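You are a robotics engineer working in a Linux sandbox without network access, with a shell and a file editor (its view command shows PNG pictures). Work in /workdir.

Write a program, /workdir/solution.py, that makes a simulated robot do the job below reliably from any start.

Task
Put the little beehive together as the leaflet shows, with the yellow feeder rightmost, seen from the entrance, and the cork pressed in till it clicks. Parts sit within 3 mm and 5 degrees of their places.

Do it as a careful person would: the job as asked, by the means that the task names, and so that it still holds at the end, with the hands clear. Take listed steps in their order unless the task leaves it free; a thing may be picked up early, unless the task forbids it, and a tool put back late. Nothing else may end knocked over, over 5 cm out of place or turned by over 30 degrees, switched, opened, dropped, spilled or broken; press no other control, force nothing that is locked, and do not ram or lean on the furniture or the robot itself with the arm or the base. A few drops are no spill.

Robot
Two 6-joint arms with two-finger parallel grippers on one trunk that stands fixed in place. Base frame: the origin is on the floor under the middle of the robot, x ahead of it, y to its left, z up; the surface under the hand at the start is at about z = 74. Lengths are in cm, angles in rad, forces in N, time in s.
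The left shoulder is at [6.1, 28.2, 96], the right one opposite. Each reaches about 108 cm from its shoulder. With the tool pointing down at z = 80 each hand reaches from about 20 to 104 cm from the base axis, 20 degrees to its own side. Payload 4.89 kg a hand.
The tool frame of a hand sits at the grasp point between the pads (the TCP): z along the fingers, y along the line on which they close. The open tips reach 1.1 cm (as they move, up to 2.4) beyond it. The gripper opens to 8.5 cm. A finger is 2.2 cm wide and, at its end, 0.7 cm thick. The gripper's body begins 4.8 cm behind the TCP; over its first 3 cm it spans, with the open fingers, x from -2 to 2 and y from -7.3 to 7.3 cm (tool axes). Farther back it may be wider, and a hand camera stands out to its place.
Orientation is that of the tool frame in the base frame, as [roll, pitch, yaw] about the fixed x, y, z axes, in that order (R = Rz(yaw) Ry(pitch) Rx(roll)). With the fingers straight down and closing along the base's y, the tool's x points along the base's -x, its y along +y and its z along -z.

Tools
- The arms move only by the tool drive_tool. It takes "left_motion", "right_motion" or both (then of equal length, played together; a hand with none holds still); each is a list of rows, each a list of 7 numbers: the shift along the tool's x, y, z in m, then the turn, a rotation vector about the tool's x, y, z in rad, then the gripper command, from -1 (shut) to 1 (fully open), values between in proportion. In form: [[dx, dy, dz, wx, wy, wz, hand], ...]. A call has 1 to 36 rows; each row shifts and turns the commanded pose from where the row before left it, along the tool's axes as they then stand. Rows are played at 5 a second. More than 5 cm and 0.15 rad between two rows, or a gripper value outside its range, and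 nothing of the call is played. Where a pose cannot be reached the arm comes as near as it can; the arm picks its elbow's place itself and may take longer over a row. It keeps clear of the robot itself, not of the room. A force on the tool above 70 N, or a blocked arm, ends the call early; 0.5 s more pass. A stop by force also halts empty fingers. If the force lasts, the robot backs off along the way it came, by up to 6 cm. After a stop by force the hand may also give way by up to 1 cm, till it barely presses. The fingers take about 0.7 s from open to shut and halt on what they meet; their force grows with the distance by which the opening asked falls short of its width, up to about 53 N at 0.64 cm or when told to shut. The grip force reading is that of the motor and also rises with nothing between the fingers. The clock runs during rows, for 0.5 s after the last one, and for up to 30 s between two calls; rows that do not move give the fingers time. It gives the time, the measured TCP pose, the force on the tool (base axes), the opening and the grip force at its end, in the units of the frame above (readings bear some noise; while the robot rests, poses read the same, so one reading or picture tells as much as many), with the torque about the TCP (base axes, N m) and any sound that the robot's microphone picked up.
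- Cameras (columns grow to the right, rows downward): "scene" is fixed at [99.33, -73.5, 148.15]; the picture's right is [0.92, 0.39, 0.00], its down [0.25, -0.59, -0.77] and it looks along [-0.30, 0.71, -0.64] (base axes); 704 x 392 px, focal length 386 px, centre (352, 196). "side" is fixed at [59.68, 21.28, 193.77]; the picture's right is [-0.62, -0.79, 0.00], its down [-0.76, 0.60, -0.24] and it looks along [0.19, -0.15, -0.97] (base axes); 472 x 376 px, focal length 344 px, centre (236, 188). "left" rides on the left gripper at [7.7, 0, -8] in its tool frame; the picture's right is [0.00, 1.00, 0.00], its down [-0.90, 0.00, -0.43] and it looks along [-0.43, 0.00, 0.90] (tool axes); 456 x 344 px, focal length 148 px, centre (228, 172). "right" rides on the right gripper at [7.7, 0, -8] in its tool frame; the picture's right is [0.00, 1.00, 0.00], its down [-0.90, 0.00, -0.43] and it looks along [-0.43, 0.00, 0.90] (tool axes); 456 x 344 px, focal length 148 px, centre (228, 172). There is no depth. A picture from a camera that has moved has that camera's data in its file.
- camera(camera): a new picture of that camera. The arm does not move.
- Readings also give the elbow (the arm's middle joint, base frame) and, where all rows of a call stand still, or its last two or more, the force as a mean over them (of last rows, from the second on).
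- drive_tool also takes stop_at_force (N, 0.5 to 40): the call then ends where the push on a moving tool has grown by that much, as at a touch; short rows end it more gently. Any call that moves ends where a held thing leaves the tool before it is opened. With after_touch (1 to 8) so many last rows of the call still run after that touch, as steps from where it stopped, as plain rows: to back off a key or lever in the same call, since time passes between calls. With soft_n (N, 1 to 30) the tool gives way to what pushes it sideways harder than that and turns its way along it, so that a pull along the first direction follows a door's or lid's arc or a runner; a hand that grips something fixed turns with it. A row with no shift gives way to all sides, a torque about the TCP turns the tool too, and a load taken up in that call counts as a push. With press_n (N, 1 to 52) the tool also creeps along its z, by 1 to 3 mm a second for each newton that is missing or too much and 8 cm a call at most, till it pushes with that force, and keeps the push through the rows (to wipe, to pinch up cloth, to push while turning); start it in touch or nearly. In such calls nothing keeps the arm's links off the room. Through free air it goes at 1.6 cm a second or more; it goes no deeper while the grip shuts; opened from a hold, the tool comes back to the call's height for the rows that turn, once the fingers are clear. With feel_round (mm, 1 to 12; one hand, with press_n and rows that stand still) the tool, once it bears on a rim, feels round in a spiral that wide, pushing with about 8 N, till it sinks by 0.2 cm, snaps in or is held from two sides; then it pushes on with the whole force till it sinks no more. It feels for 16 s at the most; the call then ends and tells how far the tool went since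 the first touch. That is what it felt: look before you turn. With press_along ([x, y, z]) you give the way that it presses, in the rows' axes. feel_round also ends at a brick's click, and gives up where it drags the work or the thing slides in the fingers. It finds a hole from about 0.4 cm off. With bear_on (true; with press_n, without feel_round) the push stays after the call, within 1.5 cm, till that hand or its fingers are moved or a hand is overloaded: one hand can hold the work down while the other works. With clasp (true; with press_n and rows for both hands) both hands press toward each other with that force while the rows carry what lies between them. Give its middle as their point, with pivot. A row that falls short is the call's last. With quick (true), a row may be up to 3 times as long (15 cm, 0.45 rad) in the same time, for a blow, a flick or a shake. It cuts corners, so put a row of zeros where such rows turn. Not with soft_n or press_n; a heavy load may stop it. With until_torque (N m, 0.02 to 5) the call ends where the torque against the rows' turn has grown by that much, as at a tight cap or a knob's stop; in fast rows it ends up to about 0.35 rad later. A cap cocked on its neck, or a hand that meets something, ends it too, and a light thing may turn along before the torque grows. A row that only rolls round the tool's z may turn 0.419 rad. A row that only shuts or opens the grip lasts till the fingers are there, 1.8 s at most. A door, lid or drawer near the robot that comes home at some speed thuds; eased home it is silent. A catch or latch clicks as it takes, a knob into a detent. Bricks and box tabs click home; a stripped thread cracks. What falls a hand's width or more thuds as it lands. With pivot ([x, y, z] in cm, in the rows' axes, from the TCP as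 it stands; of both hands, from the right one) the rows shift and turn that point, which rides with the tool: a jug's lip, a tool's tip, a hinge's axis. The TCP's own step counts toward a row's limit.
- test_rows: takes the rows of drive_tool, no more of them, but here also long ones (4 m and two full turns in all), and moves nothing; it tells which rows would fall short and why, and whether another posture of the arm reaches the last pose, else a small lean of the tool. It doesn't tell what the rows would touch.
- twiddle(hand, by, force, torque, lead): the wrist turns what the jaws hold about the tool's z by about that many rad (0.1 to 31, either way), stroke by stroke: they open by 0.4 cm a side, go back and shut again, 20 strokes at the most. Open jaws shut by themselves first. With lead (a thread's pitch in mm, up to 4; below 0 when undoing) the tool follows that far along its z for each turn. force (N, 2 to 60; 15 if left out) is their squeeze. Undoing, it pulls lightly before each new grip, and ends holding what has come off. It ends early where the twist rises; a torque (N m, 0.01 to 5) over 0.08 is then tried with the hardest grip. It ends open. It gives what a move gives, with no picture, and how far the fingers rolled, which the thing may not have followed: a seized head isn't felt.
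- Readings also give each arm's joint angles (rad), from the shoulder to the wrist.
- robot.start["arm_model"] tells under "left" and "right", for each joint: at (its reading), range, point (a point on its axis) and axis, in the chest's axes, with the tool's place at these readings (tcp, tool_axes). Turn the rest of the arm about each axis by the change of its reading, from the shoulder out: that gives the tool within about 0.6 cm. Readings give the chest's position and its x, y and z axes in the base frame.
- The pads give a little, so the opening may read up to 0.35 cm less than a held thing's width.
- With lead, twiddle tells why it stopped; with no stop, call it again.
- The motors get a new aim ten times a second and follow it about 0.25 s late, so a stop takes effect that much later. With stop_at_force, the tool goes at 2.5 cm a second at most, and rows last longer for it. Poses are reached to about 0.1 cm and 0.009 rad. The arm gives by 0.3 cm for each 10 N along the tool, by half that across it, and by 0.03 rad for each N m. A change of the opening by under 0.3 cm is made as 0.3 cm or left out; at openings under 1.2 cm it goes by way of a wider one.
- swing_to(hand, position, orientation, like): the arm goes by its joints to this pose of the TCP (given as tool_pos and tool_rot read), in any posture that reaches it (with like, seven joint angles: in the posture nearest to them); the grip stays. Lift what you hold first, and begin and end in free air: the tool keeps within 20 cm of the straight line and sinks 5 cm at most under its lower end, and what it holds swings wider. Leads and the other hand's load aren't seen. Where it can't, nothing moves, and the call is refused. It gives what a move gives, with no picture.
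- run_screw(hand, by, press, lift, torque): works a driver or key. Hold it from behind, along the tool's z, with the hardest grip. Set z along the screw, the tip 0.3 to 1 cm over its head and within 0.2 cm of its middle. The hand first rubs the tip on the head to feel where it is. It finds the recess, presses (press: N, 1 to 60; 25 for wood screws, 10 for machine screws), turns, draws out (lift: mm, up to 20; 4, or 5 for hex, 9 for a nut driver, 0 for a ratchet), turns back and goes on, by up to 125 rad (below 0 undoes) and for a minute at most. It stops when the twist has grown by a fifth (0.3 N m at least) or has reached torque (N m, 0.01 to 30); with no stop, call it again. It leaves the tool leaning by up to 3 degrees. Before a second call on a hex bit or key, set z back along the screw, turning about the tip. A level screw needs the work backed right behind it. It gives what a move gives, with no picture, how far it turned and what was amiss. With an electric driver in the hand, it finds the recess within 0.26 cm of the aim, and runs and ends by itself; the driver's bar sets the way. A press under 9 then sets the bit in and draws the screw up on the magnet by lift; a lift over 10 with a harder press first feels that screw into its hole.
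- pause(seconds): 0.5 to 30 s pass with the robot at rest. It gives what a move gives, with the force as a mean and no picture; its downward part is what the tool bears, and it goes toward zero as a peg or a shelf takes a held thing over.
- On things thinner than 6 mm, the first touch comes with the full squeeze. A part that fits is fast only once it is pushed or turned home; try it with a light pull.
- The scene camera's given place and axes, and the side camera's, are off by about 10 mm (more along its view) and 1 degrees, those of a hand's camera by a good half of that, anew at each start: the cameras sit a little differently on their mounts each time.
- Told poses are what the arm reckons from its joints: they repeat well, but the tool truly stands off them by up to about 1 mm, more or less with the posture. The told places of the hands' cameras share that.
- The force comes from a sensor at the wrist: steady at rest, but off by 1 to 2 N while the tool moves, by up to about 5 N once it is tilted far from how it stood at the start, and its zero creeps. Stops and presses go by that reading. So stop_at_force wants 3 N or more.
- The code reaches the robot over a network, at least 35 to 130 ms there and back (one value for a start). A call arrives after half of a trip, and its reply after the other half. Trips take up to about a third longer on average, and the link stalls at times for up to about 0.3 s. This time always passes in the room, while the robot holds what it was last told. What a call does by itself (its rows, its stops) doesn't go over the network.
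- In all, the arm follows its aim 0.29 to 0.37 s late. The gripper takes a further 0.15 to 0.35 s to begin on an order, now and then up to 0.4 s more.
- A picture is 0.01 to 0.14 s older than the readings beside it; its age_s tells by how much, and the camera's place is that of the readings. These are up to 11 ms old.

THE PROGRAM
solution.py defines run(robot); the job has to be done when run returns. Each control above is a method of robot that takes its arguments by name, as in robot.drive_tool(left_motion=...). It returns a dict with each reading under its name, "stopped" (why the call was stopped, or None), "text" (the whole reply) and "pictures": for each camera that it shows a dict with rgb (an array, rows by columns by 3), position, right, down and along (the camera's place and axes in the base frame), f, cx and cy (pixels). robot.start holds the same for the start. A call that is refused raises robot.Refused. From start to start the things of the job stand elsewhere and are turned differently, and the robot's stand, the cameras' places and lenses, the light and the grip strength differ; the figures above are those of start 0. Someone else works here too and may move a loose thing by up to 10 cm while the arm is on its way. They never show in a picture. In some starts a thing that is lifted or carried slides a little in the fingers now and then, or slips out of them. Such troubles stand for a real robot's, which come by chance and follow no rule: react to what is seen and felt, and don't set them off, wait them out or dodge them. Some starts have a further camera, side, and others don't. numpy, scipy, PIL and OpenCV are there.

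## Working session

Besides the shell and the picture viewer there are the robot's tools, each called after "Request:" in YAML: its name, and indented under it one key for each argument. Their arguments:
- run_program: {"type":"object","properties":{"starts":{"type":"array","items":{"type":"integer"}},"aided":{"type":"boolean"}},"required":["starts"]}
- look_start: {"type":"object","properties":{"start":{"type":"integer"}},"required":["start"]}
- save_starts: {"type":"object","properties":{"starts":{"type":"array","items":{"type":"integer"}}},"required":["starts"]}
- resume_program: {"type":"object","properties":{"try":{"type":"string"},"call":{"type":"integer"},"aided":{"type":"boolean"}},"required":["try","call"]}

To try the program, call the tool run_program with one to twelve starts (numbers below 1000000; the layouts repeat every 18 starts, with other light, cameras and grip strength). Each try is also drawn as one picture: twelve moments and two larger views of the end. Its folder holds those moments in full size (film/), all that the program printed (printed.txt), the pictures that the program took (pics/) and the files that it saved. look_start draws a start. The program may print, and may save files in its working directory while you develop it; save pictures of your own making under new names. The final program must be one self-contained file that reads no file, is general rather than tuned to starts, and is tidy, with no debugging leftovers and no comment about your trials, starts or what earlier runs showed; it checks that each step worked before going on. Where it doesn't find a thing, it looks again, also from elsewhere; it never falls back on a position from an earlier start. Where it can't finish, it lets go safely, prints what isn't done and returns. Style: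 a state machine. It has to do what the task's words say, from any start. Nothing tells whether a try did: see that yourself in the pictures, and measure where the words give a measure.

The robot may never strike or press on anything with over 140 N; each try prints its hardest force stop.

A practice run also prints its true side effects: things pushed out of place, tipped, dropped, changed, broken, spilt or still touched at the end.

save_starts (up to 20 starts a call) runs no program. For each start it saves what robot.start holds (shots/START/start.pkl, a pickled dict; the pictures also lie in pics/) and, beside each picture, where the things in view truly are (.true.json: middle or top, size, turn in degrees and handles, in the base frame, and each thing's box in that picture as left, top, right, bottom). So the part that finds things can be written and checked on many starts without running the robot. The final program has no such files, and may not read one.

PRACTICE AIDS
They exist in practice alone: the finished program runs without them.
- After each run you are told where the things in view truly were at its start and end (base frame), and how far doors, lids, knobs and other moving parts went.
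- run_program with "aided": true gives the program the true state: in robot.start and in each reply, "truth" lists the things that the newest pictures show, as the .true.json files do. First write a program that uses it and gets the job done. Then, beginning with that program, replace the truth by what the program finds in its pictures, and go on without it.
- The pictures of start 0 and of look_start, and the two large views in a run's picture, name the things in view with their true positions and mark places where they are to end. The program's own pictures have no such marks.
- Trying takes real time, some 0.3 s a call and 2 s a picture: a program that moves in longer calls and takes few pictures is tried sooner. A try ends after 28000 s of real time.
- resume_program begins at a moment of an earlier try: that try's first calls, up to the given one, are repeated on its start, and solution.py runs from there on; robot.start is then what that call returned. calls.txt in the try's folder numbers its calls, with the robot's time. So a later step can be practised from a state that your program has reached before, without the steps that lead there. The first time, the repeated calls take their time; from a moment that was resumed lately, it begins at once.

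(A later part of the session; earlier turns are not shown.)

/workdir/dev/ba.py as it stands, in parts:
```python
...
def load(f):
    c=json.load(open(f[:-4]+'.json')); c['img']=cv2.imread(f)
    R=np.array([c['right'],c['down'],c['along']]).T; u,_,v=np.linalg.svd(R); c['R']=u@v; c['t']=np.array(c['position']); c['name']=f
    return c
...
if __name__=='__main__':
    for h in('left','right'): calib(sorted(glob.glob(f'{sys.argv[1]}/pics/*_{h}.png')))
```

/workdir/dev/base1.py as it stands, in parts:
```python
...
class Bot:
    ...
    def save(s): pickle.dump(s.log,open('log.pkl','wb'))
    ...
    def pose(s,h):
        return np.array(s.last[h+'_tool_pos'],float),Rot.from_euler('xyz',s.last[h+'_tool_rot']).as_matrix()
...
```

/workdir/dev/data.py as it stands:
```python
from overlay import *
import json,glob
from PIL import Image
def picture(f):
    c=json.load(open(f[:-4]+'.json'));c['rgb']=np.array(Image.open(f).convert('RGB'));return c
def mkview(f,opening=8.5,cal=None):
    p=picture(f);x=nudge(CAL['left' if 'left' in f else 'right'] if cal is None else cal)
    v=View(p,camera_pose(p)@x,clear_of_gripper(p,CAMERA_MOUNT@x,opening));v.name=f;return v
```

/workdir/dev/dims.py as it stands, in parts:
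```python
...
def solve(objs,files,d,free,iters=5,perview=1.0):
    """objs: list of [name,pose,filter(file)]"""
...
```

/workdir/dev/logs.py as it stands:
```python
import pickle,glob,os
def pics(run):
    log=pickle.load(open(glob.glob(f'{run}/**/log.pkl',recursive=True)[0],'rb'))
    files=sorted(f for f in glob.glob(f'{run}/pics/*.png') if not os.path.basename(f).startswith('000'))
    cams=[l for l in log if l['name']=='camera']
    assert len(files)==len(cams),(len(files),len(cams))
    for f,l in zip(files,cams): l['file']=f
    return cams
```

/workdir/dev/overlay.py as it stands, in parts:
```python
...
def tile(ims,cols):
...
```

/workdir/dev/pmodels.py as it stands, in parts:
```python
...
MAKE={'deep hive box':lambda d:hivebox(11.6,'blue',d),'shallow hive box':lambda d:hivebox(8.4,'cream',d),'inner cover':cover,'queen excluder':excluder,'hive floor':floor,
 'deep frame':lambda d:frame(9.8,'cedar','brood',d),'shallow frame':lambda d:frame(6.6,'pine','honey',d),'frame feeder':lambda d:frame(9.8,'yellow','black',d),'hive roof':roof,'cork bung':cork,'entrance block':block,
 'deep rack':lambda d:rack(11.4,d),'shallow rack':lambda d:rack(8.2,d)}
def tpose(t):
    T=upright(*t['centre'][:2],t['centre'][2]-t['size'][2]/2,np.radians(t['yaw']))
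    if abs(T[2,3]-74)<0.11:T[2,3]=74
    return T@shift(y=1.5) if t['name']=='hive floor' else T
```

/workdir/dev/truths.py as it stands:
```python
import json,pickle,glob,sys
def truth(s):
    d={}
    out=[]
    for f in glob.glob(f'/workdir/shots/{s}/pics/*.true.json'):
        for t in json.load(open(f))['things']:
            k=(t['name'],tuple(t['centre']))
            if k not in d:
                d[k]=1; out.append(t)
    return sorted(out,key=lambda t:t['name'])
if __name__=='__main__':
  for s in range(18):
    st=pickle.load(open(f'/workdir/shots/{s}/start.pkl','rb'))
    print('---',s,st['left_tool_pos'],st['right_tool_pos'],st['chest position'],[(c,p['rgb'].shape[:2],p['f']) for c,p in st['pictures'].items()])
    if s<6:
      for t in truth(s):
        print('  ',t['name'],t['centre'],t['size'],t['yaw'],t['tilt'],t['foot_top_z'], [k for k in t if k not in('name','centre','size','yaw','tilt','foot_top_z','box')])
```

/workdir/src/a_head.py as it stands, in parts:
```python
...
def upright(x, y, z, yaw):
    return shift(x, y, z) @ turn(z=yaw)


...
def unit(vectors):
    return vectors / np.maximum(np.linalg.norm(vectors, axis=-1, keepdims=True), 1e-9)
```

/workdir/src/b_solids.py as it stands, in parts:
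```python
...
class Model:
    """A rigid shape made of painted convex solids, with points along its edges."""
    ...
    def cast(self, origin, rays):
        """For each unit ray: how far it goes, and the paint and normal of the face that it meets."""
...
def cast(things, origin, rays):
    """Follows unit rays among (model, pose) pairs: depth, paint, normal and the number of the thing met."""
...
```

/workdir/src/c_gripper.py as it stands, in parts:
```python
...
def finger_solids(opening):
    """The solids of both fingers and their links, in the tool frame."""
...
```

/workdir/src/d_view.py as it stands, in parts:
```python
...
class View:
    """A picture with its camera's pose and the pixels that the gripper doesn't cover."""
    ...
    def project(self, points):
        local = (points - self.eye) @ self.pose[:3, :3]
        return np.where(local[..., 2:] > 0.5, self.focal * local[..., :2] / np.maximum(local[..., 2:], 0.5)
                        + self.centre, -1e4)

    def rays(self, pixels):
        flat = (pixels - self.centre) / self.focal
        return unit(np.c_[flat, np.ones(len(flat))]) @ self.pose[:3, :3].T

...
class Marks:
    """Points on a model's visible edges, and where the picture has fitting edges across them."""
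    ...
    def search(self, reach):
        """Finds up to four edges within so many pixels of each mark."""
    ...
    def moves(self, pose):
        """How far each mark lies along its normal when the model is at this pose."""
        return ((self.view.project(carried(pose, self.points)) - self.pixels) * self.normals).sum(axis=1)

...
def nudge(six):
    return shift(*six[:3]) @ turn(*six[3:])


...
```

View /workdir/dev/a.png

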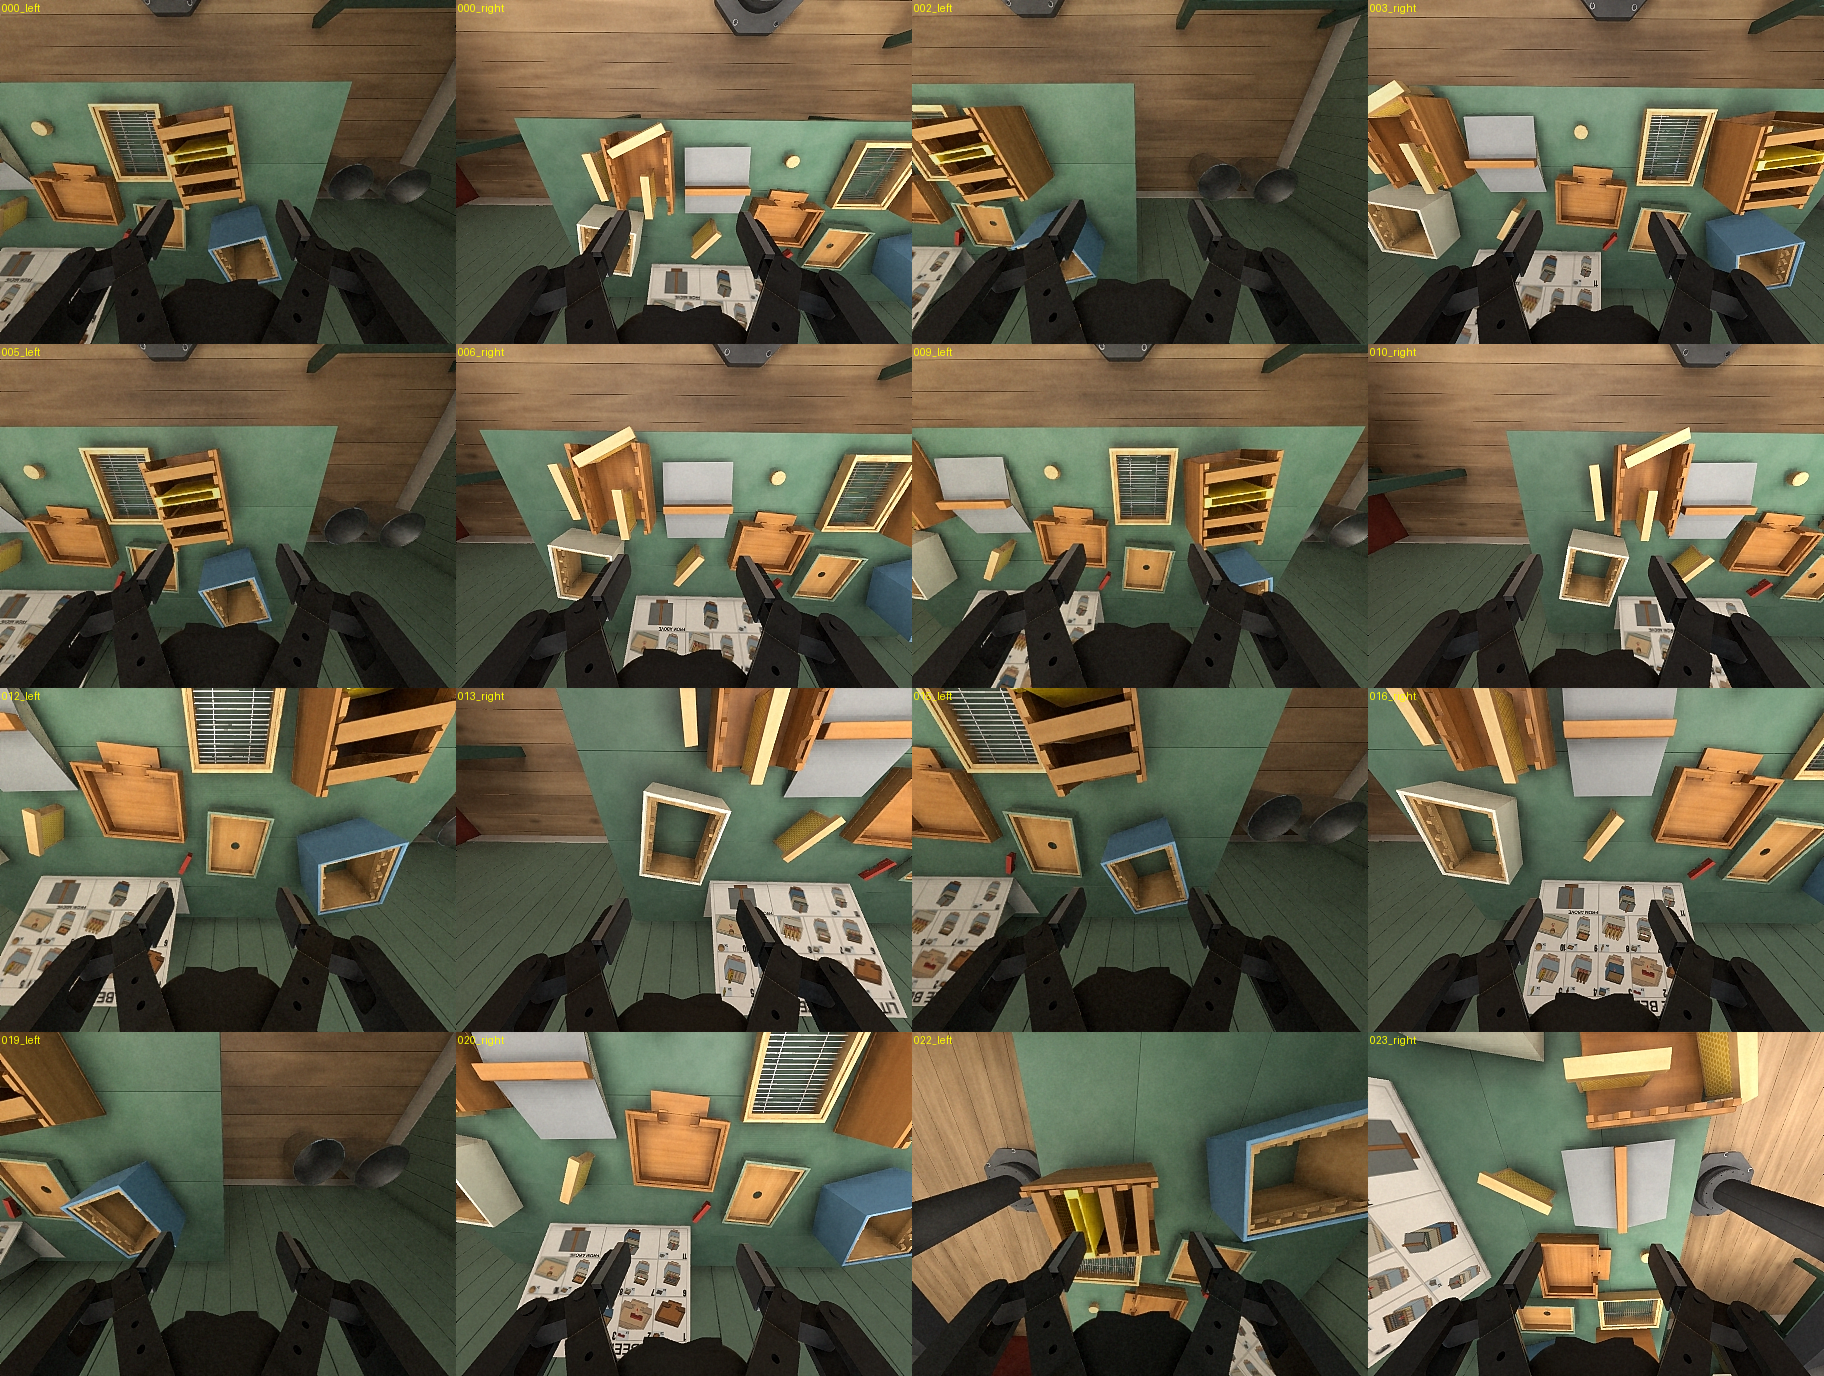

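```bash
cd /workdir/dev && cat > gt.py <<'E'
import sys,pickle,glob,io,contextlib
from dims import *
import dims
from logs import pics
def things(run):
    out={}
    for l in pickle.load(open(run+'/log.pkl','rb')):
        for t in l['truth'] or []: out[(t['name'],tuple(np.round(t['centre'])))]=t
    return list(out.values())
if __name__=='__main__':
  for run in sorted(glob.glob('../runs/006_*')):
    T=things(run);print(run,len(T),[(t['name'],t['centre'],t['yaw']) for t in T if t['name'] not in MAKE])
    s=int(run.split('start')[1])
    print('   ',[(t['centre'],t['yaw'],t['tilt']) for t in T if t['name']=='shallow frame'])
E
python3 gt.py; python3 -c "
import pickle,numpy as np
st=pickle.load(open('/workdir/shots/0/start.pkl','rb'))
print(st['arm_model']['right']); print(st.keys())"
```

```text
../runs/006_start19 16 []
    [([64.2, -41.7, 77.3], -5.0, 0), ([92.1, -19.7, 77.3], 28.0, 0), ([77.1, -40.2, 78.9], -12.0, 0), ([101.3, -9.7, 77.3], 168.0, 0)]
../runs/006_start20 16 []
    [([68.1, -31.9, 78.9], -10.0, 0), ([72.4, -32.6, 78.9], -10.0, 0), ([76.6, -33.4, 78.9], -10.0, 0), ([93.2, -16.9, 77.3], 144.0, 0)]
../runs/006_start21 16 []
    [([69.3, -45.7, 77.3], -101.0, 0), ([62.4, -26.7, 77.3], 177.0, 0), ([98.1, -15.9, 77.3], -157.0, 0), ([79.7, -36.5, 78.9], 0.0, 0)]
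../runs/006_start22 16 []
    [([66.5, -36.3, 78.9], -3.0, 0), ([70.8, -36.6, 78.9], -3.0, 0), ([93.0, -20.7, 77.3], -32.0, 0), ([79.4, -37.1, 78.9], -3.0, 0)]
../runs/006_start23 16 []
    [([63.7, -46.2, 78.4], -155.0, 6), ([72.2, -55.8, 77.3], 97.0, 0), ([76.7, -45.2, 78.1], -90.0, 0), ([92.6, -30.9, 77.3], 56.0, 0)]
../runs/006_start24 16 []
    [([68.8, -39.1, 78.9], -10.0, 0), ([63.2, -40.7, 77.3], -179.0, 0), ([97.3, -21.5, 77.3], 140.0, 0), ([81.5, -41.3, 78.9], -10.0, 0)]
../runs/006_start25 16 []
    [([85.2, -29.0, 77.3], -29.0, 0), ([93.7, -39.9, 77.3], 102.0, 0), ([73.3, -28.1, 78.1], -82.0, 0), ([94.7, -28.8, 77.3], 42.0, 0)]
../runs/006_start27 16 []
    [([66.5, -41.1, 78.9], -3.0, 0), ([70.8, -41.3, 78.9], -3.0, 0), ([75.1, -41.6, 78.9], -3.0, 0), ([99.2, -13.9, 77.3], -86.0, 0)]
../runs/006_start28 16 []
    [([65.2, -35.5, 78.9], 2.0, 0), ([74.2, -46.3, 77.3], -82.0, 0), ([88.9, -41.0, 77.3], -139.0, 0), ([78.1, -35.1, 78.9], 2.0, 0)]
../runs/006_start29 16 []
    [([67.4, -25.2, 78.9], 3.0, 0), ([62.4, -23.4, 77.3], 3.0, 0), ([74.7, -36.4, 77.3], -108.0, 0), ([96.7, 2.8, 77.3], 9.0, 0)]
../runs/006_start32 16 []
    [([68.4, -35.5, 78.9], -14.0, 0), ([62.3, -34.3, 77.3], -174.0, 0), ([84.4, -46.2, 77.3], 6.0, 0), ([95.9, -43.1, 77.3], 108.0, 0)]
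../runs/006_start33 16 []
    [([66.8, -36.5, 78.9], 0.0, 0), ([74.2, -46.5, 77.3], 107.0, 0), ([99.0, -20.8, 77.3], 121.0, 0), ([79.7, -36.5, 78.9], 0.0, 0)]
{'at': [0.12758, 0.21241, 0.0, 1.50029, 1.71147, 1.57062, 0.12985], 'range': [[-2.96706, 2.96706], [-1.65806, 1.95477], [0.0, 0.0], [0.03491, 2.86234], [-1.15192, 4.76475], [-2.96706, 2.96706], [-3.05433, 3.05433]], 'point': [[6.0, -42.0, 0.0], [4.24, -28.31, 0.0], [4.24, -28.31, 0.0], [14.8, -40.17, 41.54], [53.29, -35.22, 36.0], [51.67, -22.63, 36.0], [61.58, -21.35, 25.99]], 'axis': [[0.0, 0.0, 1.0], [-0.1273, 0.9919, 0.0], [0.0, 0.0, 0.0], [-0.1273, 0.9919, 0.0], [0.1273, -0.9919, 0.0], [-0.9919, -0.1273, 0.0012], [-0.0012, 0.0, -1.0]], 'slides': [False, False, False, False, False, False, False], 'tcp': [61.56, -21.35, 11.79], 'tool_axes': [[-1.0, 0.0021, 0.0012], [0.0021, 1.0, 0.0], [-0.0012, 0.0, -1.0]]}
dict_keys(['stopped', 'text', 'time_s', 'left_tool_pos', 'left_tool_rot', 'left_wrist_force', 'left_torque', 'left_width', 'left_grasp_force', 'left_joint angles', 'left_elbow', 'right_tool_pos', 'right_tool_rot', 'right_wrist_force', 'right_torque', 'right_width', 'right_grasp_force', 'right_joint angles', 'right_elbow', 'chest position', 'chest axes', 'pictures', 'arm_model'])
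```

```bash
cd /workdir/dev && cat > gt2.py <<'E'
from gt import *
d=pickle.load(open('dims.pkl','rb'))[0]
for run in sorted(glob.glob('../runs/006_*'))[int(sys.argv[1])::2]:
    T=things(run)
    objs=[[t['name'],tpose(t),lambda f:True] for t in T if t['tilt']<1]
    F=[t for t in T if t['name'] in('deep frame','frame feeder')]
    objs.append(['deep rack',upright(*np.mean([t['centre'][:2] for t in F],0),74,np.radians(F[0]['yaw'])),lambda f:True])
    files=[(f,8.5) for f in sorted(glob.glob(run+'/pics/*_left.png')+glob.glob(run+'/pics/*_right.png'))]
    CAL['left']=np.zeros(6);CAL['right']=np.zeros(6)
    buf=io.StringIO()
    with contextlib.redirect_stdout(buf): vd=solve(objs,files,d,[],iters=4)
    L=buf.getvalue().split('\n');print(run[-7:],L[3],L[5],flush=True)
    pickle.dump(([o[:2] for o in objs],vd,dict(CAL)),open(run+'/gt.pkl','wb'))
E
export OMP_NUM_THREADS=1 OPENBLAS_NUM_THREADS=1; time (python3 gt2.py 0 > g0.txt & python3 gt2.py 1 > g1.txt; wait); cat g0.txt g1.txt
```

```text
start19 3 37121 match 0.761 rms 0.303 bias 0.156 {'left': [-0.5236, 0.4796, -0.42, -0.0084, -0.0088, 0.0115], 'right': [0.1125, -0.0595, -0.8384, 0.0066, 0.0004, -0.0062]} perview sd [0.0092, 0.0083, 0.0158, 0.0006, 0.0006, 0.0006]
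start21 3 35789 match 0.785 rms 0.284 bias 0.145 {'left': [0.3879, -0.5782, 0.5706, 0.0042, -0.0057, -0.0038], 'right': [-0.1785, -0.291, -0.9921, 0.0078, -0.0002, -0.0039]} perview sd [0.0103, 0.0078, 0.0134, 0.0006, 0.0007, 0.0004]
start23 3 38134 match 0.813 rms 0.273 bias 0.03 {'left': [0.3321, 0.0366, -0.7114, -0.0014, -0.0033, -0.0006], 'right': [-0.0413, -0.5783, -0.3523, 0.0117, -0.0028, -0.0102]} perview sd [0.0084, 0.0124, 0.0117, 0.0006, 0.0007, 0.0005]
start25 3 39851 match 0.596 rms 0.367 bias 0.115 {'left': [0.7954, 0.1212, -0.2559, 0.0205, -0.0072, 0.0069], 'right': [-0.0821, 0.0687, -0.1392, -0.0011, 0.0001, 0.0088]} perview sd [0.0182, 0.0283, 0.0241, 0.0022, 0.0015, 0.0012]
start28 3 40101 match 0.792 rms 0.284 bias 0.087 {'left': [-0.1627, -0.7145, -0.1618, -0.0058, 0.0028, -0.011], 'right': [-0.3076, -0.1671, 0.3784, 0.0054, 0.0051, 0.0084]} perview sd [0.0142, 0.0124, 0.0151, 0.0016, 0.0011, 0.0009]
start32 3 36792 match 0.773 rms 0.297 bias 0.142 {'left': [0.2677, 0.434, -0.0346, 0.0022, 0.0057, 0.0009], 'right': [-0.5115, 0.2152, -0.8015, 0.004, 0.0065, 0.0133]} perview sd [0.0095, 0.0117, 0.0115, 0.0006, 0.0006, 0.0006]
start20 3 39982 match 0.765 rms 0.289 bias 0.102 {'left': [0.1263, -0.0483, -0.0068, 0.0024, -0.0043, 0.003], 'right': [-0.3318, -0.0882, -0.0152, -0.0043, -0.0059, 0.0056]} perview sd [0.0105, 0.0136, 0.0167, 0.0004, 0.0006, 0.0006]
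start22 3 36805 match 0.803 rms 0.274 bias 0.047 {'left': [0.1418, 0.1073, 0.0844, -0.0018, 0.0057, -0.0053], 'right': [0.3773, -0.0479, 0.6608, 0.0012, 0.002, -0.001]} perview sd [0.0103, 0.0084, 0.0097, 0.0005, 0.0005, 0.0004]
start24 3 36156 match 0.687 rms 0.349 bias 0.08 {'left': [0.0115, -0.3687, -0.9622, -0.0002, 0.002, -0.0017], 'right': [-0.3275, 0.7145, -0.2395, 0.0085, 0.0207, 0.0017]} perview sd [0.0209, 0.0323, 0.0339, 0.0024, 0.0021, 0.0016]
start27 3 40470 match 0.772 rms 0.304 bias 0.091 {'left': [0.503, 0.085, 0.5212, -0.0043, -0.0091, 0.0017], 'right': [0.2116, 0.2143, -1.1283, -0.0035, 0.0009, 0.001]} perview sd [0.0127, 0.01, 0.0122, 0.0006, 0.0008, 0.0005]
start29 3 40806 match 0.784 rms 0.296 bias 0.08 {'left': [-0.1958, -0.4435, -0.2121, -0.0062, -0.006, -0.0015], 'right': [0.5015, 0.1408, 0.2189, 0.0073, -0.0007, 0.0085]} perview sd [0.0139, 0.012, 0.0112, 0.0007, 0.0007, 0.0009]
start33 3 38779 match 0.743 rms 0.293 bias 0.208 {'left': [-0.075, -0.1072, 0.4391, 0.0051, -0.0066, -0.0025], 'right': [-0.5772, 0.2211, 0.2013, 0.0011, -0.0097, -0.0096]} perview sd [0.0099, 0.0065, 0.0145, 0.0004, 0.0004, 0.0004]
real	0m51.448s
user	1m33.206s
sys	0m2.824s
```

```bash
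cd /workdir/dev && cat > t3.py <<'E'
from gt import *
run='../runs/006_start22'
objs,vd,cal=pickle.load(open(run+'/gt.pkl','rb'))
fs=sorted(glob.glob(run+'/pics/*_left.png'))
ims=np.array([picture(f)['rgb'] for f in fs]).astype('f4')
im=np.mean(ims,0)[185:344,20:250]
S=6
im=cv2.resize(im,None,fx=S,fy=S,interpolation=cv2.INTER_CUBIC)
im=(255*np.clip(im/130,0,1)**0.6).astype('u1').copy()
v=View(picture(fs[0]),CAMERA_MOUNT@nudge(cal['left']))
G=Model(black=finger_solids(8.5))
P=G.points;d=np.linalg.norm(P-v.eye,axis=1);P=P[cast([(G,np.eye(4))],v.eye,unit(P-v.eye))[0]>d-0.03]
for p in (v.project(P)-[20,185]+.5)*S-.5: cv2.circle(im,tuple(int(round(x)) for x in p),2,(255,0,255),-1)
Image.fromarray(im).save('a.png')
E
python3 t3.py
```

```text
(no output)
```

View /workdir/dev/a.png

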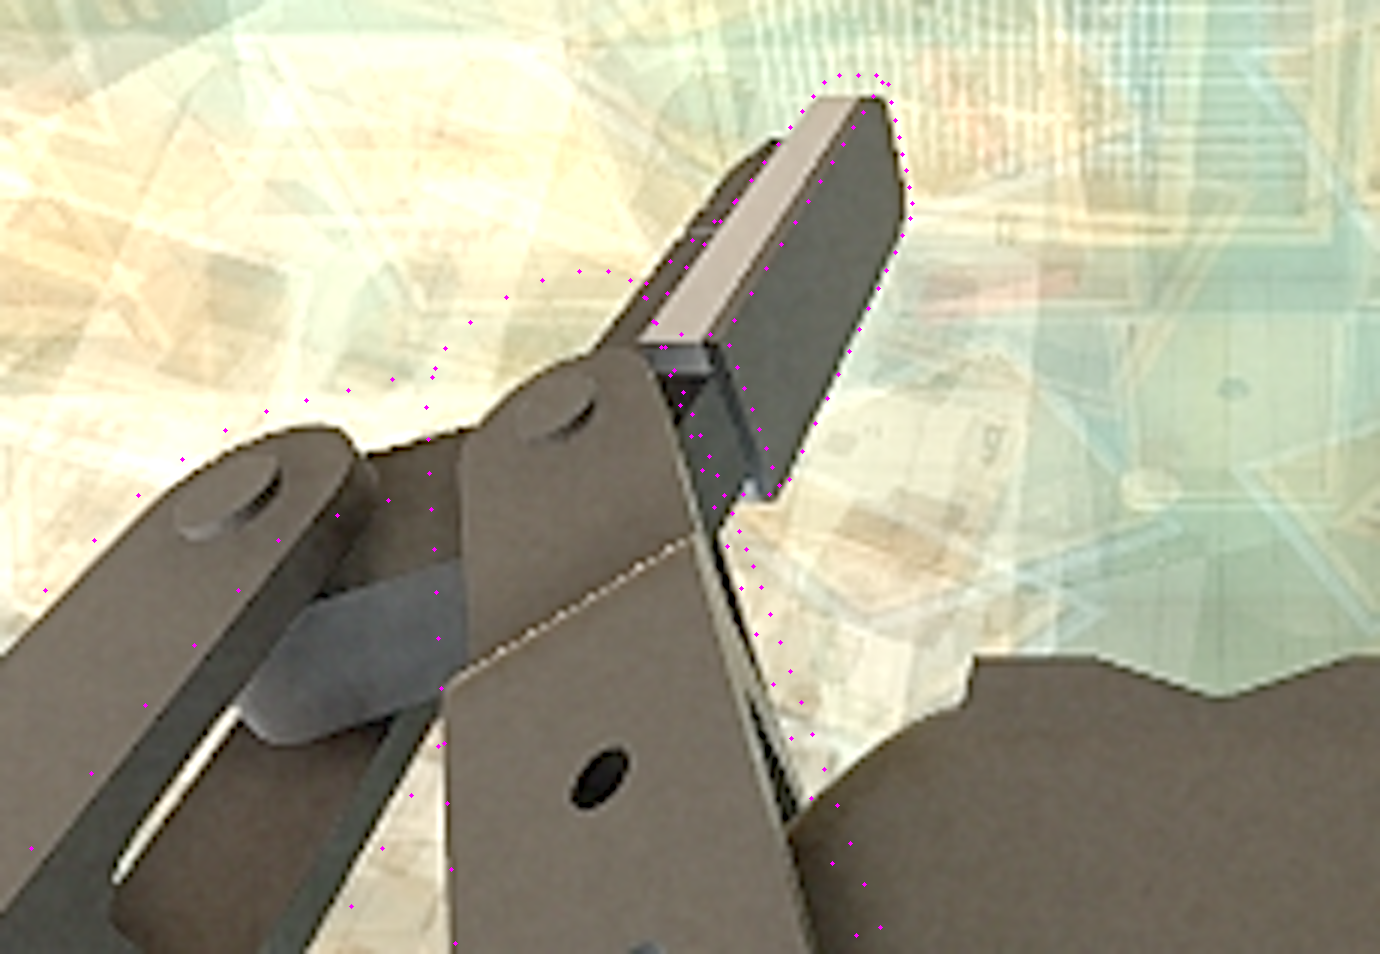

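```bash
cd /workdir/dev && cat > sil.py <<'E'
from gt import *
from scipy.optimize import least_squares
cams=[]
for run in sorted(glob.glob('../runs/006_*')):
    objs,vd,cal=pickle.load(open(run+'/gt.pkl','rb'))
    for h in('left','right'):
        fs=sorted(glob.glob(run+f'/pics/*_{h}.png'));p=picture(fs[0]);p['rgb']=np.mean([picture(f)['rgb'] for f in fs],0)
        cams.append((run[-2:],h,p,cal[h]))
def marks(v,S,n=8):
    f=((np.arange(n)+.5)/n)[:,None]
    P=(S[:,None,0]*(1-f)+S[:,None,1]*f).reshape(-1,3);Dv=np.repeat(unit(S[:,1]-S[:,0]),n,0)
    P=np.vstack([P,P*[1,-1,1]]);Dv=np.vstack([Dv,-Dv*[1,-1,1]])
    px=v.project(P);N=unit(v.project(P+.01*Dv)-px)@[[0,1],[-1,0]]
    return Marks(v,P,px,N,np.ones(len(P)),np.tile(unit(np.ones(3)),(len(P),1)))
if __name__=='__main__':
    seg=np.array([(780,490,900,240),(905,200,885,108),(872,97,828,97),(720,190,605,335),(160,490,0,650),(468,428,375,454),(798,785,725,555),(1092,657,982,657),(1208,694,1110,660),(444,745,450,950),(300,950,430,728),(945,714,885,740),(875,746,815,795)],float).reshape(-1,2,2)
    ref=[c for c in cams if c[:2]==('22','left')][0];v=View(ref[2],CAMERA_MOUNT@nudge(ref[3]))
    r=v.rays(((seg+.5)/6-.5+[20,185]).reshape(-1,2))
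    xs=np.repeat([-1.1,0,1.1,.75,1.35,.75,-1,1.9,1.9,1.95,-1.35,3,3],2).astype(float);xs[2:4]=-1,1
    S=(v.eye+r*((xs-v.eye[0])/r[:,0])[:,None]).reshape(-1,2,3)[:,::-1].copy()
    good=[c for c in cams if c[0] not in('24','25')];V=[View(c[2],CAMERA_MOUNT@nudge(c[3])) for c in good]
    for reach in(8,5,3,2):
        M=[marks(v,S).search(reach) for v in V]
        for k in range(len(S)):
            ix=np.r_[k*8:k*8+8,len(S)*8+k*8:len(S)*8+k*8+8];f=((np.arange(8)+.5)/8)[:,None]
            def res(x):
                s=S[k]+x.reshape(2,3);P=s[0]*(1-f)+s[1]*f;P=np.vstack([P,P*[1,-1,1]])
                return np.r_[np.concatenate([(((m.view.project(P)-m.pixels[ix])*m.normals[ix]).sum(1)-m.offsets[ix,0])*(m.strengths[ix,0]>.5) for m in M]),x*.3]
            o=least_squares(res,np.zeros(6),loss='soft_l1',f_scale=.3);S[k]+=o.x.reshape(2,3)
            if reach==2: print(k,S[k].round(2).tolist(),np.sqrt((o.fun[:-6]**2).mean()).round(2),np.mean([m.strengths[ix,0] for m in M]).round(2))
    np.save('S.npy',S)
    E=[]
    for c in good:
        x=c[3].copy()
        for it in range(3):
            m=marks(View(c[2],CAMERA_MOUNT@nudge(x)),S).search(2)
            def res(y):
                m.view.pose=CAMERA_MOUNT@nudge(y);m.view.eye=m.view.pose[:3,3]
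                return (m.moves(np.eye(4))-m.offsets[:,0])*(m.strengths[:,0]>.5)
            o=least_squares(res,x,loss='soft_l1',f_scale=.2,x_scale=[1,1,1,.02,.02,.02]);x=o.x
        E.append(x-c[3]);print(c[:2],(x-c[3]).round(4).tolist(),np.sqrt((o.fun**2).mean()).round(2))
    print(np.std(E,0).round(4).tolist())
E
python3 sil.py
```

```text
0 [[1.48, -2.63, 1.64], [-2.42, -4.74, -2.34]] 0.59 0.24
1 [[16.65, -1.48, -5.57], [-36.82, -9.31, 14.56]] 0.54 0.19
2 [[3.19, -2.96, -1.66], [2.23, -3.16, -0.28]] 0.77 0.31
3 [[1.09, -4.96, -2.45], [1.07, -4.97, -1.02]] 0.48 0.99
4 [[1.19, -7.22, -6.62], [0.26, -8.9, -2.47]] 0.61 0.19
5 [[0.61, 1.08, 0.4], [0.97, -21.67, -10.58]] 0.48 0.12
6 [[0.97, -8.45, 1.4], [0.87, -3.42, -4.44]] 0.74 0.37
7 [[1.68, -1.19, -5.16], [8.34, 3.79, -8.01]] 0.36 0.13
8 [[2.96, 0.63, -6.22], [3.77, 6.19, -7.51]] 0.19 0.05
9 [[1.75, 2.02, -12.11], [1.49, -6.93, -2.81]] 0.31 0.12
10 [[-1.79, -6.34, -1.02], [-3.43, -7.35, -4.07]] 0.61 0.24
11 [[1.5, 4.51, -3.05], [2.76, 1.9, -4.53]] 0.88 0.41
12 [[3.03, 1.03, -3.94], [2.75, -1.17, -5.75]] 0.54 0.19
('19', 'left') [-0.0116, 0.0275, 0.0201, -0.003, 0.0005, 0.0024] 0.41
('19', 'right') [-0.2433, 0.0735, -0.0107, 0.0136, 0.0187, -0.0049] 0.36
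('20', 'left') [0.0745, 0.0925, 0.0717, 0.0176, -0.0108, -0.002] 0.63
('20', 'right') [-0.1186, -0.0257, -0.0289, -0.0017, 0.008, -0.005] 0.38
('21', 'left') [-0.0039, 0.0555, -0.0548, 0.0038, 0.0031, 0.0073] 0.48
('21', 'right') [0.1113, 0.1661, -0.0247, 0.0246, -0.0081, 0.0059] 0.51
('22', 'left') [-0.1718, 0.0561, 0.0234, 0.0034, 0.0121, -0.0051] 0.68
('22', 'right') [0.1149, 0.1898, -0.0836, 0.0298, -0.0117, -0.001] 0.51
('23', 'left') [0.109, 0.0105, 0.0161, -0.0015, -0.0148, -0.0003] 0.56
('23', 'right') [0.0926, 0.0468, 0.0167, 0.009, -0.0012, 0.0008] 0.73
('27', 'left') [0.0091, -0.143, 0.0387, -0.0239, -0.0074, -0.0055] 0.71
('27', 'right') [-0.1154, 0.0305, 0.0018, 0.0052, 0.0078, -0.0094] 0.37
('28', 'left') [0.1018, 0.1245, -0.0018, 0.0133, -0.007, 0.0072] 0.66
('28', 'right') [0.1056, 0.0757, 0.0114, 0.0131, -0.0027, 0.01] 0.58
('29', 'left') [-0.0264, 0.1525, -0.018, 0.0229, 0.0072, 0.0126] 0.61
('29', 'right') [-0.0077, 0.1403, -0.0143, 0.0223, 0.001, -0.0052] 0.53
('32', 'left') [0.0593, 0.0197, 0.0377, 0.0001, -0.0054, -0.0001] 0.57
('32', 'right') [-0.0436, 0.0461, -0.0021, 0.0021, 0.002, -0.0029] 0.44
('33', 'left') [-0.0609, -0.0799, 0.0487, -0.0132, 0.007, 0.0044] 0.51
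('33', 'right') [0.0101, 0.1048, -0.0583, 0.0155, 0.0069, 0.0078] 0.51
[0.0999, 0.0791, 0.0371, 0.0129, 0.0086, 0.0059]
```

```bash
cd /workdir/dev && sed -i 's/.reshape(-1,2,3)\[:,::-1\].copy()/.reshape(-1,2,3).copy()/' sil.py && python3 sil.py
```

```text
0 [[-1.16, -4.31, -2.6], [-1.18, -4.32, 0.53]] 0.39 0.99
1 [[-1.01, -4.29, 0.97], [1.13, -4.32, 1.08]] 0.5 0.9
2 [[0.51, -4.25, 1.45], [1.69, -4.87, -0.25]] 0.87 0.67
3 [[0.75, -5.56, -0.62], [0.78, -5.55, -2.44]] 0.58 0.99
4 [[1.27, -7.35, -4.06], [1.42, -7.07, -5.06]] 0.85 0.96
5 [[0.62, -6.16, -3.14], [0.62, -6.68, -3.35]] 1.04 0.98
6 [[-1.18, -3.5, -4.38], [2.95, -5.89, -1.43]] 1.0 0.53
7 [[0.9, -0.67, -4.91], [0.91, -1.35, -4.9]] 1.18 0.83
8 [[0.94, 0.19, -5.16], [0.87, -0.7, -4.93]] 1.09 0.78
9 [[1.8, -3.22, -6.53], [1.94, -2.87, -6.91]] 0.52 0.31
10 [[-2.33, -6.6, -5.69], [-1.24, -5.58, -11.31]] 0.0 0.0
11 [[0.47, 2.25, -3.25], [0.83, 10.38, -0.41]] 0.52 0.16
12 [[1.03, 2.1, -2.03], [-0.62, -0.93, -3.5]] 0.46 0.21
('19', 'left') [0.0097, 0.0233, 0.0148, -0.0014, -0.0013, 0.0015] 0.41
('19', 'right') [-0.0425, -0.0619, 0.0129, -0.0026, 0.0018, -0.0014] 0.42
('20', 'left') [0.0118, 0.0454, -0.0287, -0.0021, -0.0018, 0.001] 0.45
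('20', 'right') [-0.0064, -0.0835, -0.0064, -0.0034, 0.0005, 0.0004] 0.38
('21', 'left') [0.0122, -0.0137, 0.0144, -0.0026, -0.0014, 0.0031] 0.37
('21', 'right') [0.0052, -0.0478, 0.0348, 0.0004, -0.0009, 0.001] 0.39
('22', 'left') [-0.0291, 0.0348, 0.0426, 0.0001, -0.0004, 0.0004] 0.48
('22', 'right') [0.0347, -0.0898, 0.0707, -0.0041, -0.0021, 0.0007] 0.39
('23', 'left') [-0.0436, 0.06, -0.0427, 0.0006, 0.0007, 0.0008] 0.49
('23', 'right') [0.0653, 0.0343, 0.0067, 0.0008, 0.0001, -0.0003] 0.51
('27', 'left') [0.0196, -0.0072, 0.0207, -0.0056, -0.0042, 0.0015] 0.41
('27', 'right') [0.018, -0.0307, -0.0487, -0.0009, 0.0002, -0.0015] 0.39
('28', 'left') [0.008, 0.0737, -0.0708, 0.0021, 0.0017, 0.0071] 0.53
('28', 'right') [-0.0251, -0.0815, 0.1314, -0.0037, 0.0029, -0.0006] 0.53
('29', 'left') [-0.0412, 0.017, 0.0031, 0.0021, 0.0003, -0.0012] 0.5
('29', 'right') [0.0464, -0.0514, 0.0705, -0.0024, -0.0025, -0.0008] 0.48
('32', 'left') [-0.0047, 0.0155, -0.0182, -0.0017, -0.0001, 0.0011] 0.36
('32', 'right') [0.0169, -0.0142, 0.0352, -0.0019, -0.0013, -0.0004] 0.34
('33', 'left') [-0.0165, 0.0305, -0.067, -0.0017, 0.0007, 0.0012] 0.43
('33', 'right') [0.0047, -0.1024, 0.0075, -0.0056, 0.0012, -0.0029] 0.38
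[0.0285, 0.0523, 0.0479, 0.0022, 0.0016, 0.002]
```

```bash
cd /workdir/dev && cat > sil2.py <<'E'
from sil import *
S=np.load('S.npy')
ref=[c for c in cams if c[:2]==('22','left')][0];v=View(ref[2],CAMERA_MOUNT@nudge(ref[3]))
def seg(a,b,x):
    r=v.rays((np.array([a,b],float)+.5)/6-.5+[20,185]);return v.eye+r*((np.array(x)-v.eye[0])/r[:,0])[:,None]
S=np.array([seg((785,480),(897,245),-1.1),seg((904,195),(887,115),[-.8,.8]),seg((720,190),(610,330),.75),seg((150,500),(-60,712),1.35),seg((462,430),(380,452),.75),
   seg((1085,657),(990,657),1.1),seg((1195,690),(1115,662),1.1),seg((945,714),(890,738),2.5),seg((875,746),(825,788),2.5),seg((445,770),(450,930),1.95)])
good=[c for c in cams if c[0] not in('24','25')];X=np.array([c[3] for c in good]);X0=X.copy();n=8;f=((np.arange(n)+.5)/n)[:,None]
def P_(S):
    P=(S[:,None,0]*(1-f)+S[:,None,1]*f).reshape(-1,3);return np.vstack([P,P*[1,-1,1]])
for reach in(8,6,4,3,2,2):
    M=[marks(View(c[2],CAMERA_MOUNT@nudge(x)),S).search(reach) for c,x in zip(good,X)]
    def res(y,raw=False):
        P=P_(S+y[:S.size].reshape(S.shape));Y=X+y[S.size:].reshape(-1,6);out=[]
        for m,x in zip(M,Y):
            T=CAMERA_MOUNT@nudge(x);q=(P-T[:3,3])@T[:3,:3]
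            out.append((((147.5*q[:,:2]/q[:,2:]+m.view.centre-m.pixels)*m.normals).sum(1)-m.offsets[:,0])*(m.strengths[:,0]>.5))
        if raw: return np.array(out)
        return np.r_[np.concatenate(out),y[:S.size]*.3,((Y-X0)/[.06,.06,.06,.001,.001,.001]*.3).ravel()]
    o=least_squares(res,np.zeros(S.size+X.size),loss='soft_l1',f_scale=.3,x_scale='jac',max_nfev=15)
    r=res(o.x,True);S=S+o.x[:S.size].reshape(S.shape);X=X+o.x[S.size:].reshape(-1,6)
for k in range(len(S)): print(k,S[k].round(2).tolist(),np.sqrt((r.reshape(len(M),2,-1,n)[:,:,k]**2).mean()).round(2),np.mean([m.strengths[:,0].reshape(2,-1,n)[:,k] for m in M]).round(2))
print(np.std(X-X0,0).round(4).tolist());np.save('S2.npy',S)
E=[]
for c,x in zip(good,X):
    for it in range(3):
        m=marks(View(c[2],CAMERA_MOUNT@nudge(x)),S).search(2)
        def res(y):
            m.view.pose=CAMERA_MOUNT@nudge(y);m.view.eye=m.view.pose[:3,3]
            return (m.moves(np.eye(4))-m.offsets[:,0])*(m.strengths[:,0]>.5)
        o=least_squares(res,x,loss='soft_l1',f_scale=.2,x_scale=[1,1,1,.02,.02,.02]);x=o.x
    E.append(x-c[3]);print(c[:2],(x-c[3]).round(4).tolist(),np.sqrt((o.fun**2).mean()).round(2))
print(np.std(E,0).round(4).tolist())
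E
time python3 sil2.py
```

```text
0 [[-1.99, -4.78, -6.41], [1.51, -3.55, -5.85]] 0.08 0.05
1 [[-0.87, -2.4, -0.96], [-1.17, -5.64, 1.72]] 0.48 0.16
2 [[0.85, -5.45, 0.54], [0.7, -5.69, -10.7]] 0.31 0.95
3 [[1.4, -6.65, -7.99], [1.21, -7.76, -1.2]] 0.56 0.86
4 [[1.14, -14.09, -6.98], [0.87, -4.38, -2.47]] 0.28 0.07
5 [[2.71, -13.95, -4.77], [-0.86, 9.85, -4.92]] 0.36 0.09
6 [[2.46, 8.07, -5.97], [0.01, -6.2, -4.55]] 0.37 0.2
7 [[0.82, -1.62, -5.11], [0.82, -1.66, -5.12]] 0.07 0.99
8 [[5.96, 0.65, -8.18], [5.76, 0.7, -8.18]] 0.09 0.07
9 [[1.8, -3.88, -5.74], [1.83, -3.39, -6.31]] 0.11 0.77
[0.025, 0.0459, 0.0451, 0.0011, 0.0007, 0.0016]
('19', 'left') [-0.0136, -0.0323, 0.0619, -0.0088, 0.0027, 0.0047] 0.19
('19', 'right') [0.0834, -0.1531, 0.0876, -0.0153, -0.0082, 0.0083] 0.26
('20', 'left') [-0.0182, -0.01, 0.0123, -0.0108, 0.001, -0.0004] 0.31
('20', 'right') [-0.0799, -0.236, 0.0965, -0.028, 0.0054, -0.0076] 0.34
('21', 'left') [0.0569, -0.2046, 0.0713, -0.0295, -0.0012, 0.0096] 0.27
('21', 'right') [-0.0091, -0.2634, 0.175, -0.0284, 0.0006, 0.0005] 0.35
('22', 'left') [0.0813, -0.0244, 0.0969, -0.0102, -0.0091, 0.0108] 0.41
('22', 'right') [0.0442, -0.3007, 0.0677, -0.029, 0.0045, 0.0055] 0.43
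('23', 'left') [-0.0181, -0.031, 0.0285, -0.0118, -0.0028, 0.0003] 0.47
('23', 'right') [0.047, -0.105, 0.1038, -0.021, 0.0018, -0.001] 0.48
('27', 'left') [-0.1206, -0.1129, 0.0992, -0.0255, 0.0058, -0.0095] 0.42
('27', 'right') [0.0267, -0.0455, -0.0335, -0.001, -0.0007, -0.0017] 0.31
('28', 'left') [-0.0202, 0.0129, -0.0341, -0.0075, 0.0032, 0.0043] 0.31
('28', 'right') [-0.0032, -0.0811, 0.1337, -0.0059, 0.0004, -0.0024] 0.31
('29', 'left') [0.0429, 0.0429, -0.0194, 0.0058, -0.006, 0.0071] 0.39
('29', 'right') [0.0749, -0.1229, 0.1231, -0.0153, -0.0054, 0.0028] 0.33
('32', 'left') [0.1007, -0.1179, 0.0935, -0.0241, -0.0103, 0.0087] 0.38
('32', 'right') [-0.0279, -0.019, 0.0533, -0.0012, 0.0037, -0.0017] 0.42
('33', 'left') [-0.0179, 0.0232, -0.0668, -0.0034, 0.0006, 0.0013] 0.21
('33', 'right') [0.0424, -0.0606, -0.0465, 0.0037, -0.001, 0.0004] 0.2
[0.0551, 0.0954, 0.0652, 0.0111, 0.0047, 0.0053]
real	0m25.071s
user	0m36.005s
sys	0m0.303s
```

```bash
cd /workdir/dev && python3 - <<'E'
s=open('sil2.py').read()
s=s.replace("for reach in(8,6,4,3,2,2):\n","S0=S.copy();B=np.stack([unit(S-v.eye),unit(np.cross(S-v.eye,(S[:,1]-S[:,0])[:,None]))],2);U=np.zeros((len(S),2,2));mk=lambda U:S0+np.einsum('sek,sekc->sec',U,B)\nfor reach in(5,4,3,2,2):\n")
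s=s.replace("P=P_(S+y[:S.size].reshape(S.shape));Y=X+y[S.size:].reshape(-1,6)","u=U+y[:U.size].reshape(U.shape);P=P_(mk(u));Y=X+y[U.size:].reshape(-1,6)")
s=s.replace("y[:S.size]*.3","(u/[1,.1]).ravel()").replace("np.zeros(S.size+X.size)","np.zeros(U.size+X.size)")
s=s.replace("S=S+o.x[:S.size].reshape(S.shape);X=X+o.x[S.size:].reshape(-1,6)","U=U+o.x[:U.size].reshape(U.shape);S=mk(U);X=X+o.x[U.size:].reshape(-1,6)")
s+='''
ims=[]
for c,x in list(zip(good,X))[:12:3]:
    vv=View(c[2],CAMERA_MOUNT@nudge(x));im=cv2.resize(c[2]['rgb'][165:344,20:250].astype('f4'),None,fx=3,fy=3,interpolation=cv2.INTER_CUBIC);im=(255*np.clip(im/130,0,1)**0.6).astype('u1').copy()
    for p in (vv.project(P_(S))-[20,165]+.5)*3-.5: cv2.circle(im,tuple(int(round(x)) for x in p),1,(255,0,255),-1)
    ims.append(im)
Image.fromarray(tile(ims,2)).save('a.png')
'''
open('sil2.py','w').write(s)
E
time python3 sil2.py
```

```text
0 [[-0.91, -4.19, -2.66], [-0.94, -4.21, 0.32]] 0.2 0.99
1 [[-0.61, -4.22, 0.83], [0.71, -4.19, 0.79]] 0.13 0.99
2 [[0.82, -5.5, -0.61], [0.81, -5.52, -2.39]] 0.09 0.99
3 [[1.31, -7.29, -4.2], [1.31, -7.14, -5.38]] 0.08 0.95
4 [[0.8, -6.08, -3.32], [0.81, -6.57, -3.51]] 0.08 0.99
5 [[1.12, -0.8, -5.02], [1.13, -1.38, -5.02]] 0.12 0.99
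6 [[1.12, -0.12, -5.19], [1.12, -0.62, -5.06]] 0.08 0.99
7 [[0.85, -1.67, -5.15], [0.85, -1.95, -5.28]] 0.1 0.99
8 [[0.88, -2.01, -5.34], [0.83, -2.25, -5.51]] 0.09 0.94
9 [[1.83, -3.81, -5.82], [1.85, -3.33, -6.37]] 0.12 0.74
[0.0252, 0.0448, 0.044, 0.0003, 0.0006, 0.0018]
('19', 'left') [-0.0052, 0.0492, 0.0196, 0.0021, 0.0006, 0.0015] 0.11
('19', 'right') [-0.0385, -0.0414, 0.0215, -0.0011, 0.0017, -0.001] 0.1
('20', 'left') [0.0058, 0.0701, -0.0434, 0.0, -0.0013, 0.001] 0.09
('20', 'right') [0.004, -0.0578, -0.0314, -0.0012, -0.0002, 0.0007] 0.14
('21', 'left') [-0.0326, 0.0261, -0.034, 0.0002, 0.0013, 0.0013] 0.09
('21', 'right') [-0.0015, -0.052, 0.0555, -0.0015, 0.0003, 0.0012] 0.09
('22', 'left') [-0.0217, 0.0584, 0.0304, 0.002, -0.0007, 0.0009] 0.12
('22', 'right') [-0.018, -0.0449, 0.0232, 0.0003, 0.0012, -0.0012] 0.07
('23', 'left') [-0.0329, 0.0691, -0.0299, 0.0012, -0.0007, 0.0007] 0.1
('23', 'right') [0.0588, 0.034, 0.0035, -0.0016, 0.0005, -0.0006] 0.13
('27', 'left') [-0.0348, 0.034, -0.0187, -0.001, -0.0008, -0.0005] 0.13
('27', 'right') [0.022, -0.0225, -0.0316, 0.0004, -0.0002, -0.0012] 0.18
('28', 'left') [0.0131, 0.0723, -0.0763, -0.0006, 0.0012, 0.007] 0.09
('28', 'right') [0.0195, -0.045, 0.0941, -0.0009, 0.0001, 0.0011] 0.12
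('29', 'left') [-0.0443, 0.0258, -0.0046, 0.001, 0.0004, -0.0014] 0.11
('29', 'right') [0.016, -0.0265, 0.045, -0.0001, -0.0008, -0.0017] 0.08
('32', 'left') [-0.0004, 0.0389, -0.0186, 0.0011, -0.001, 0.0009] 0.09
('32', 'right') [0.0027, -0.0023, 0.0476, -0.0008, 0.0004, -0.0006] 0.08
('33', 'left') [-0.015, 0.0609, -0.0936, 0.0007, 0.0006, 0.0012] 0.1
('33', 'right') [0.0216, -0.0751, -0.019, -0.0026, 0.0004, -0.0023] 0.17
[0.0253, 0.0484, 0.0447, 0.0012, 0.0008, 0.0019]
real	0m11.201s
user	0m14.866s
sys	0m0.189s
```

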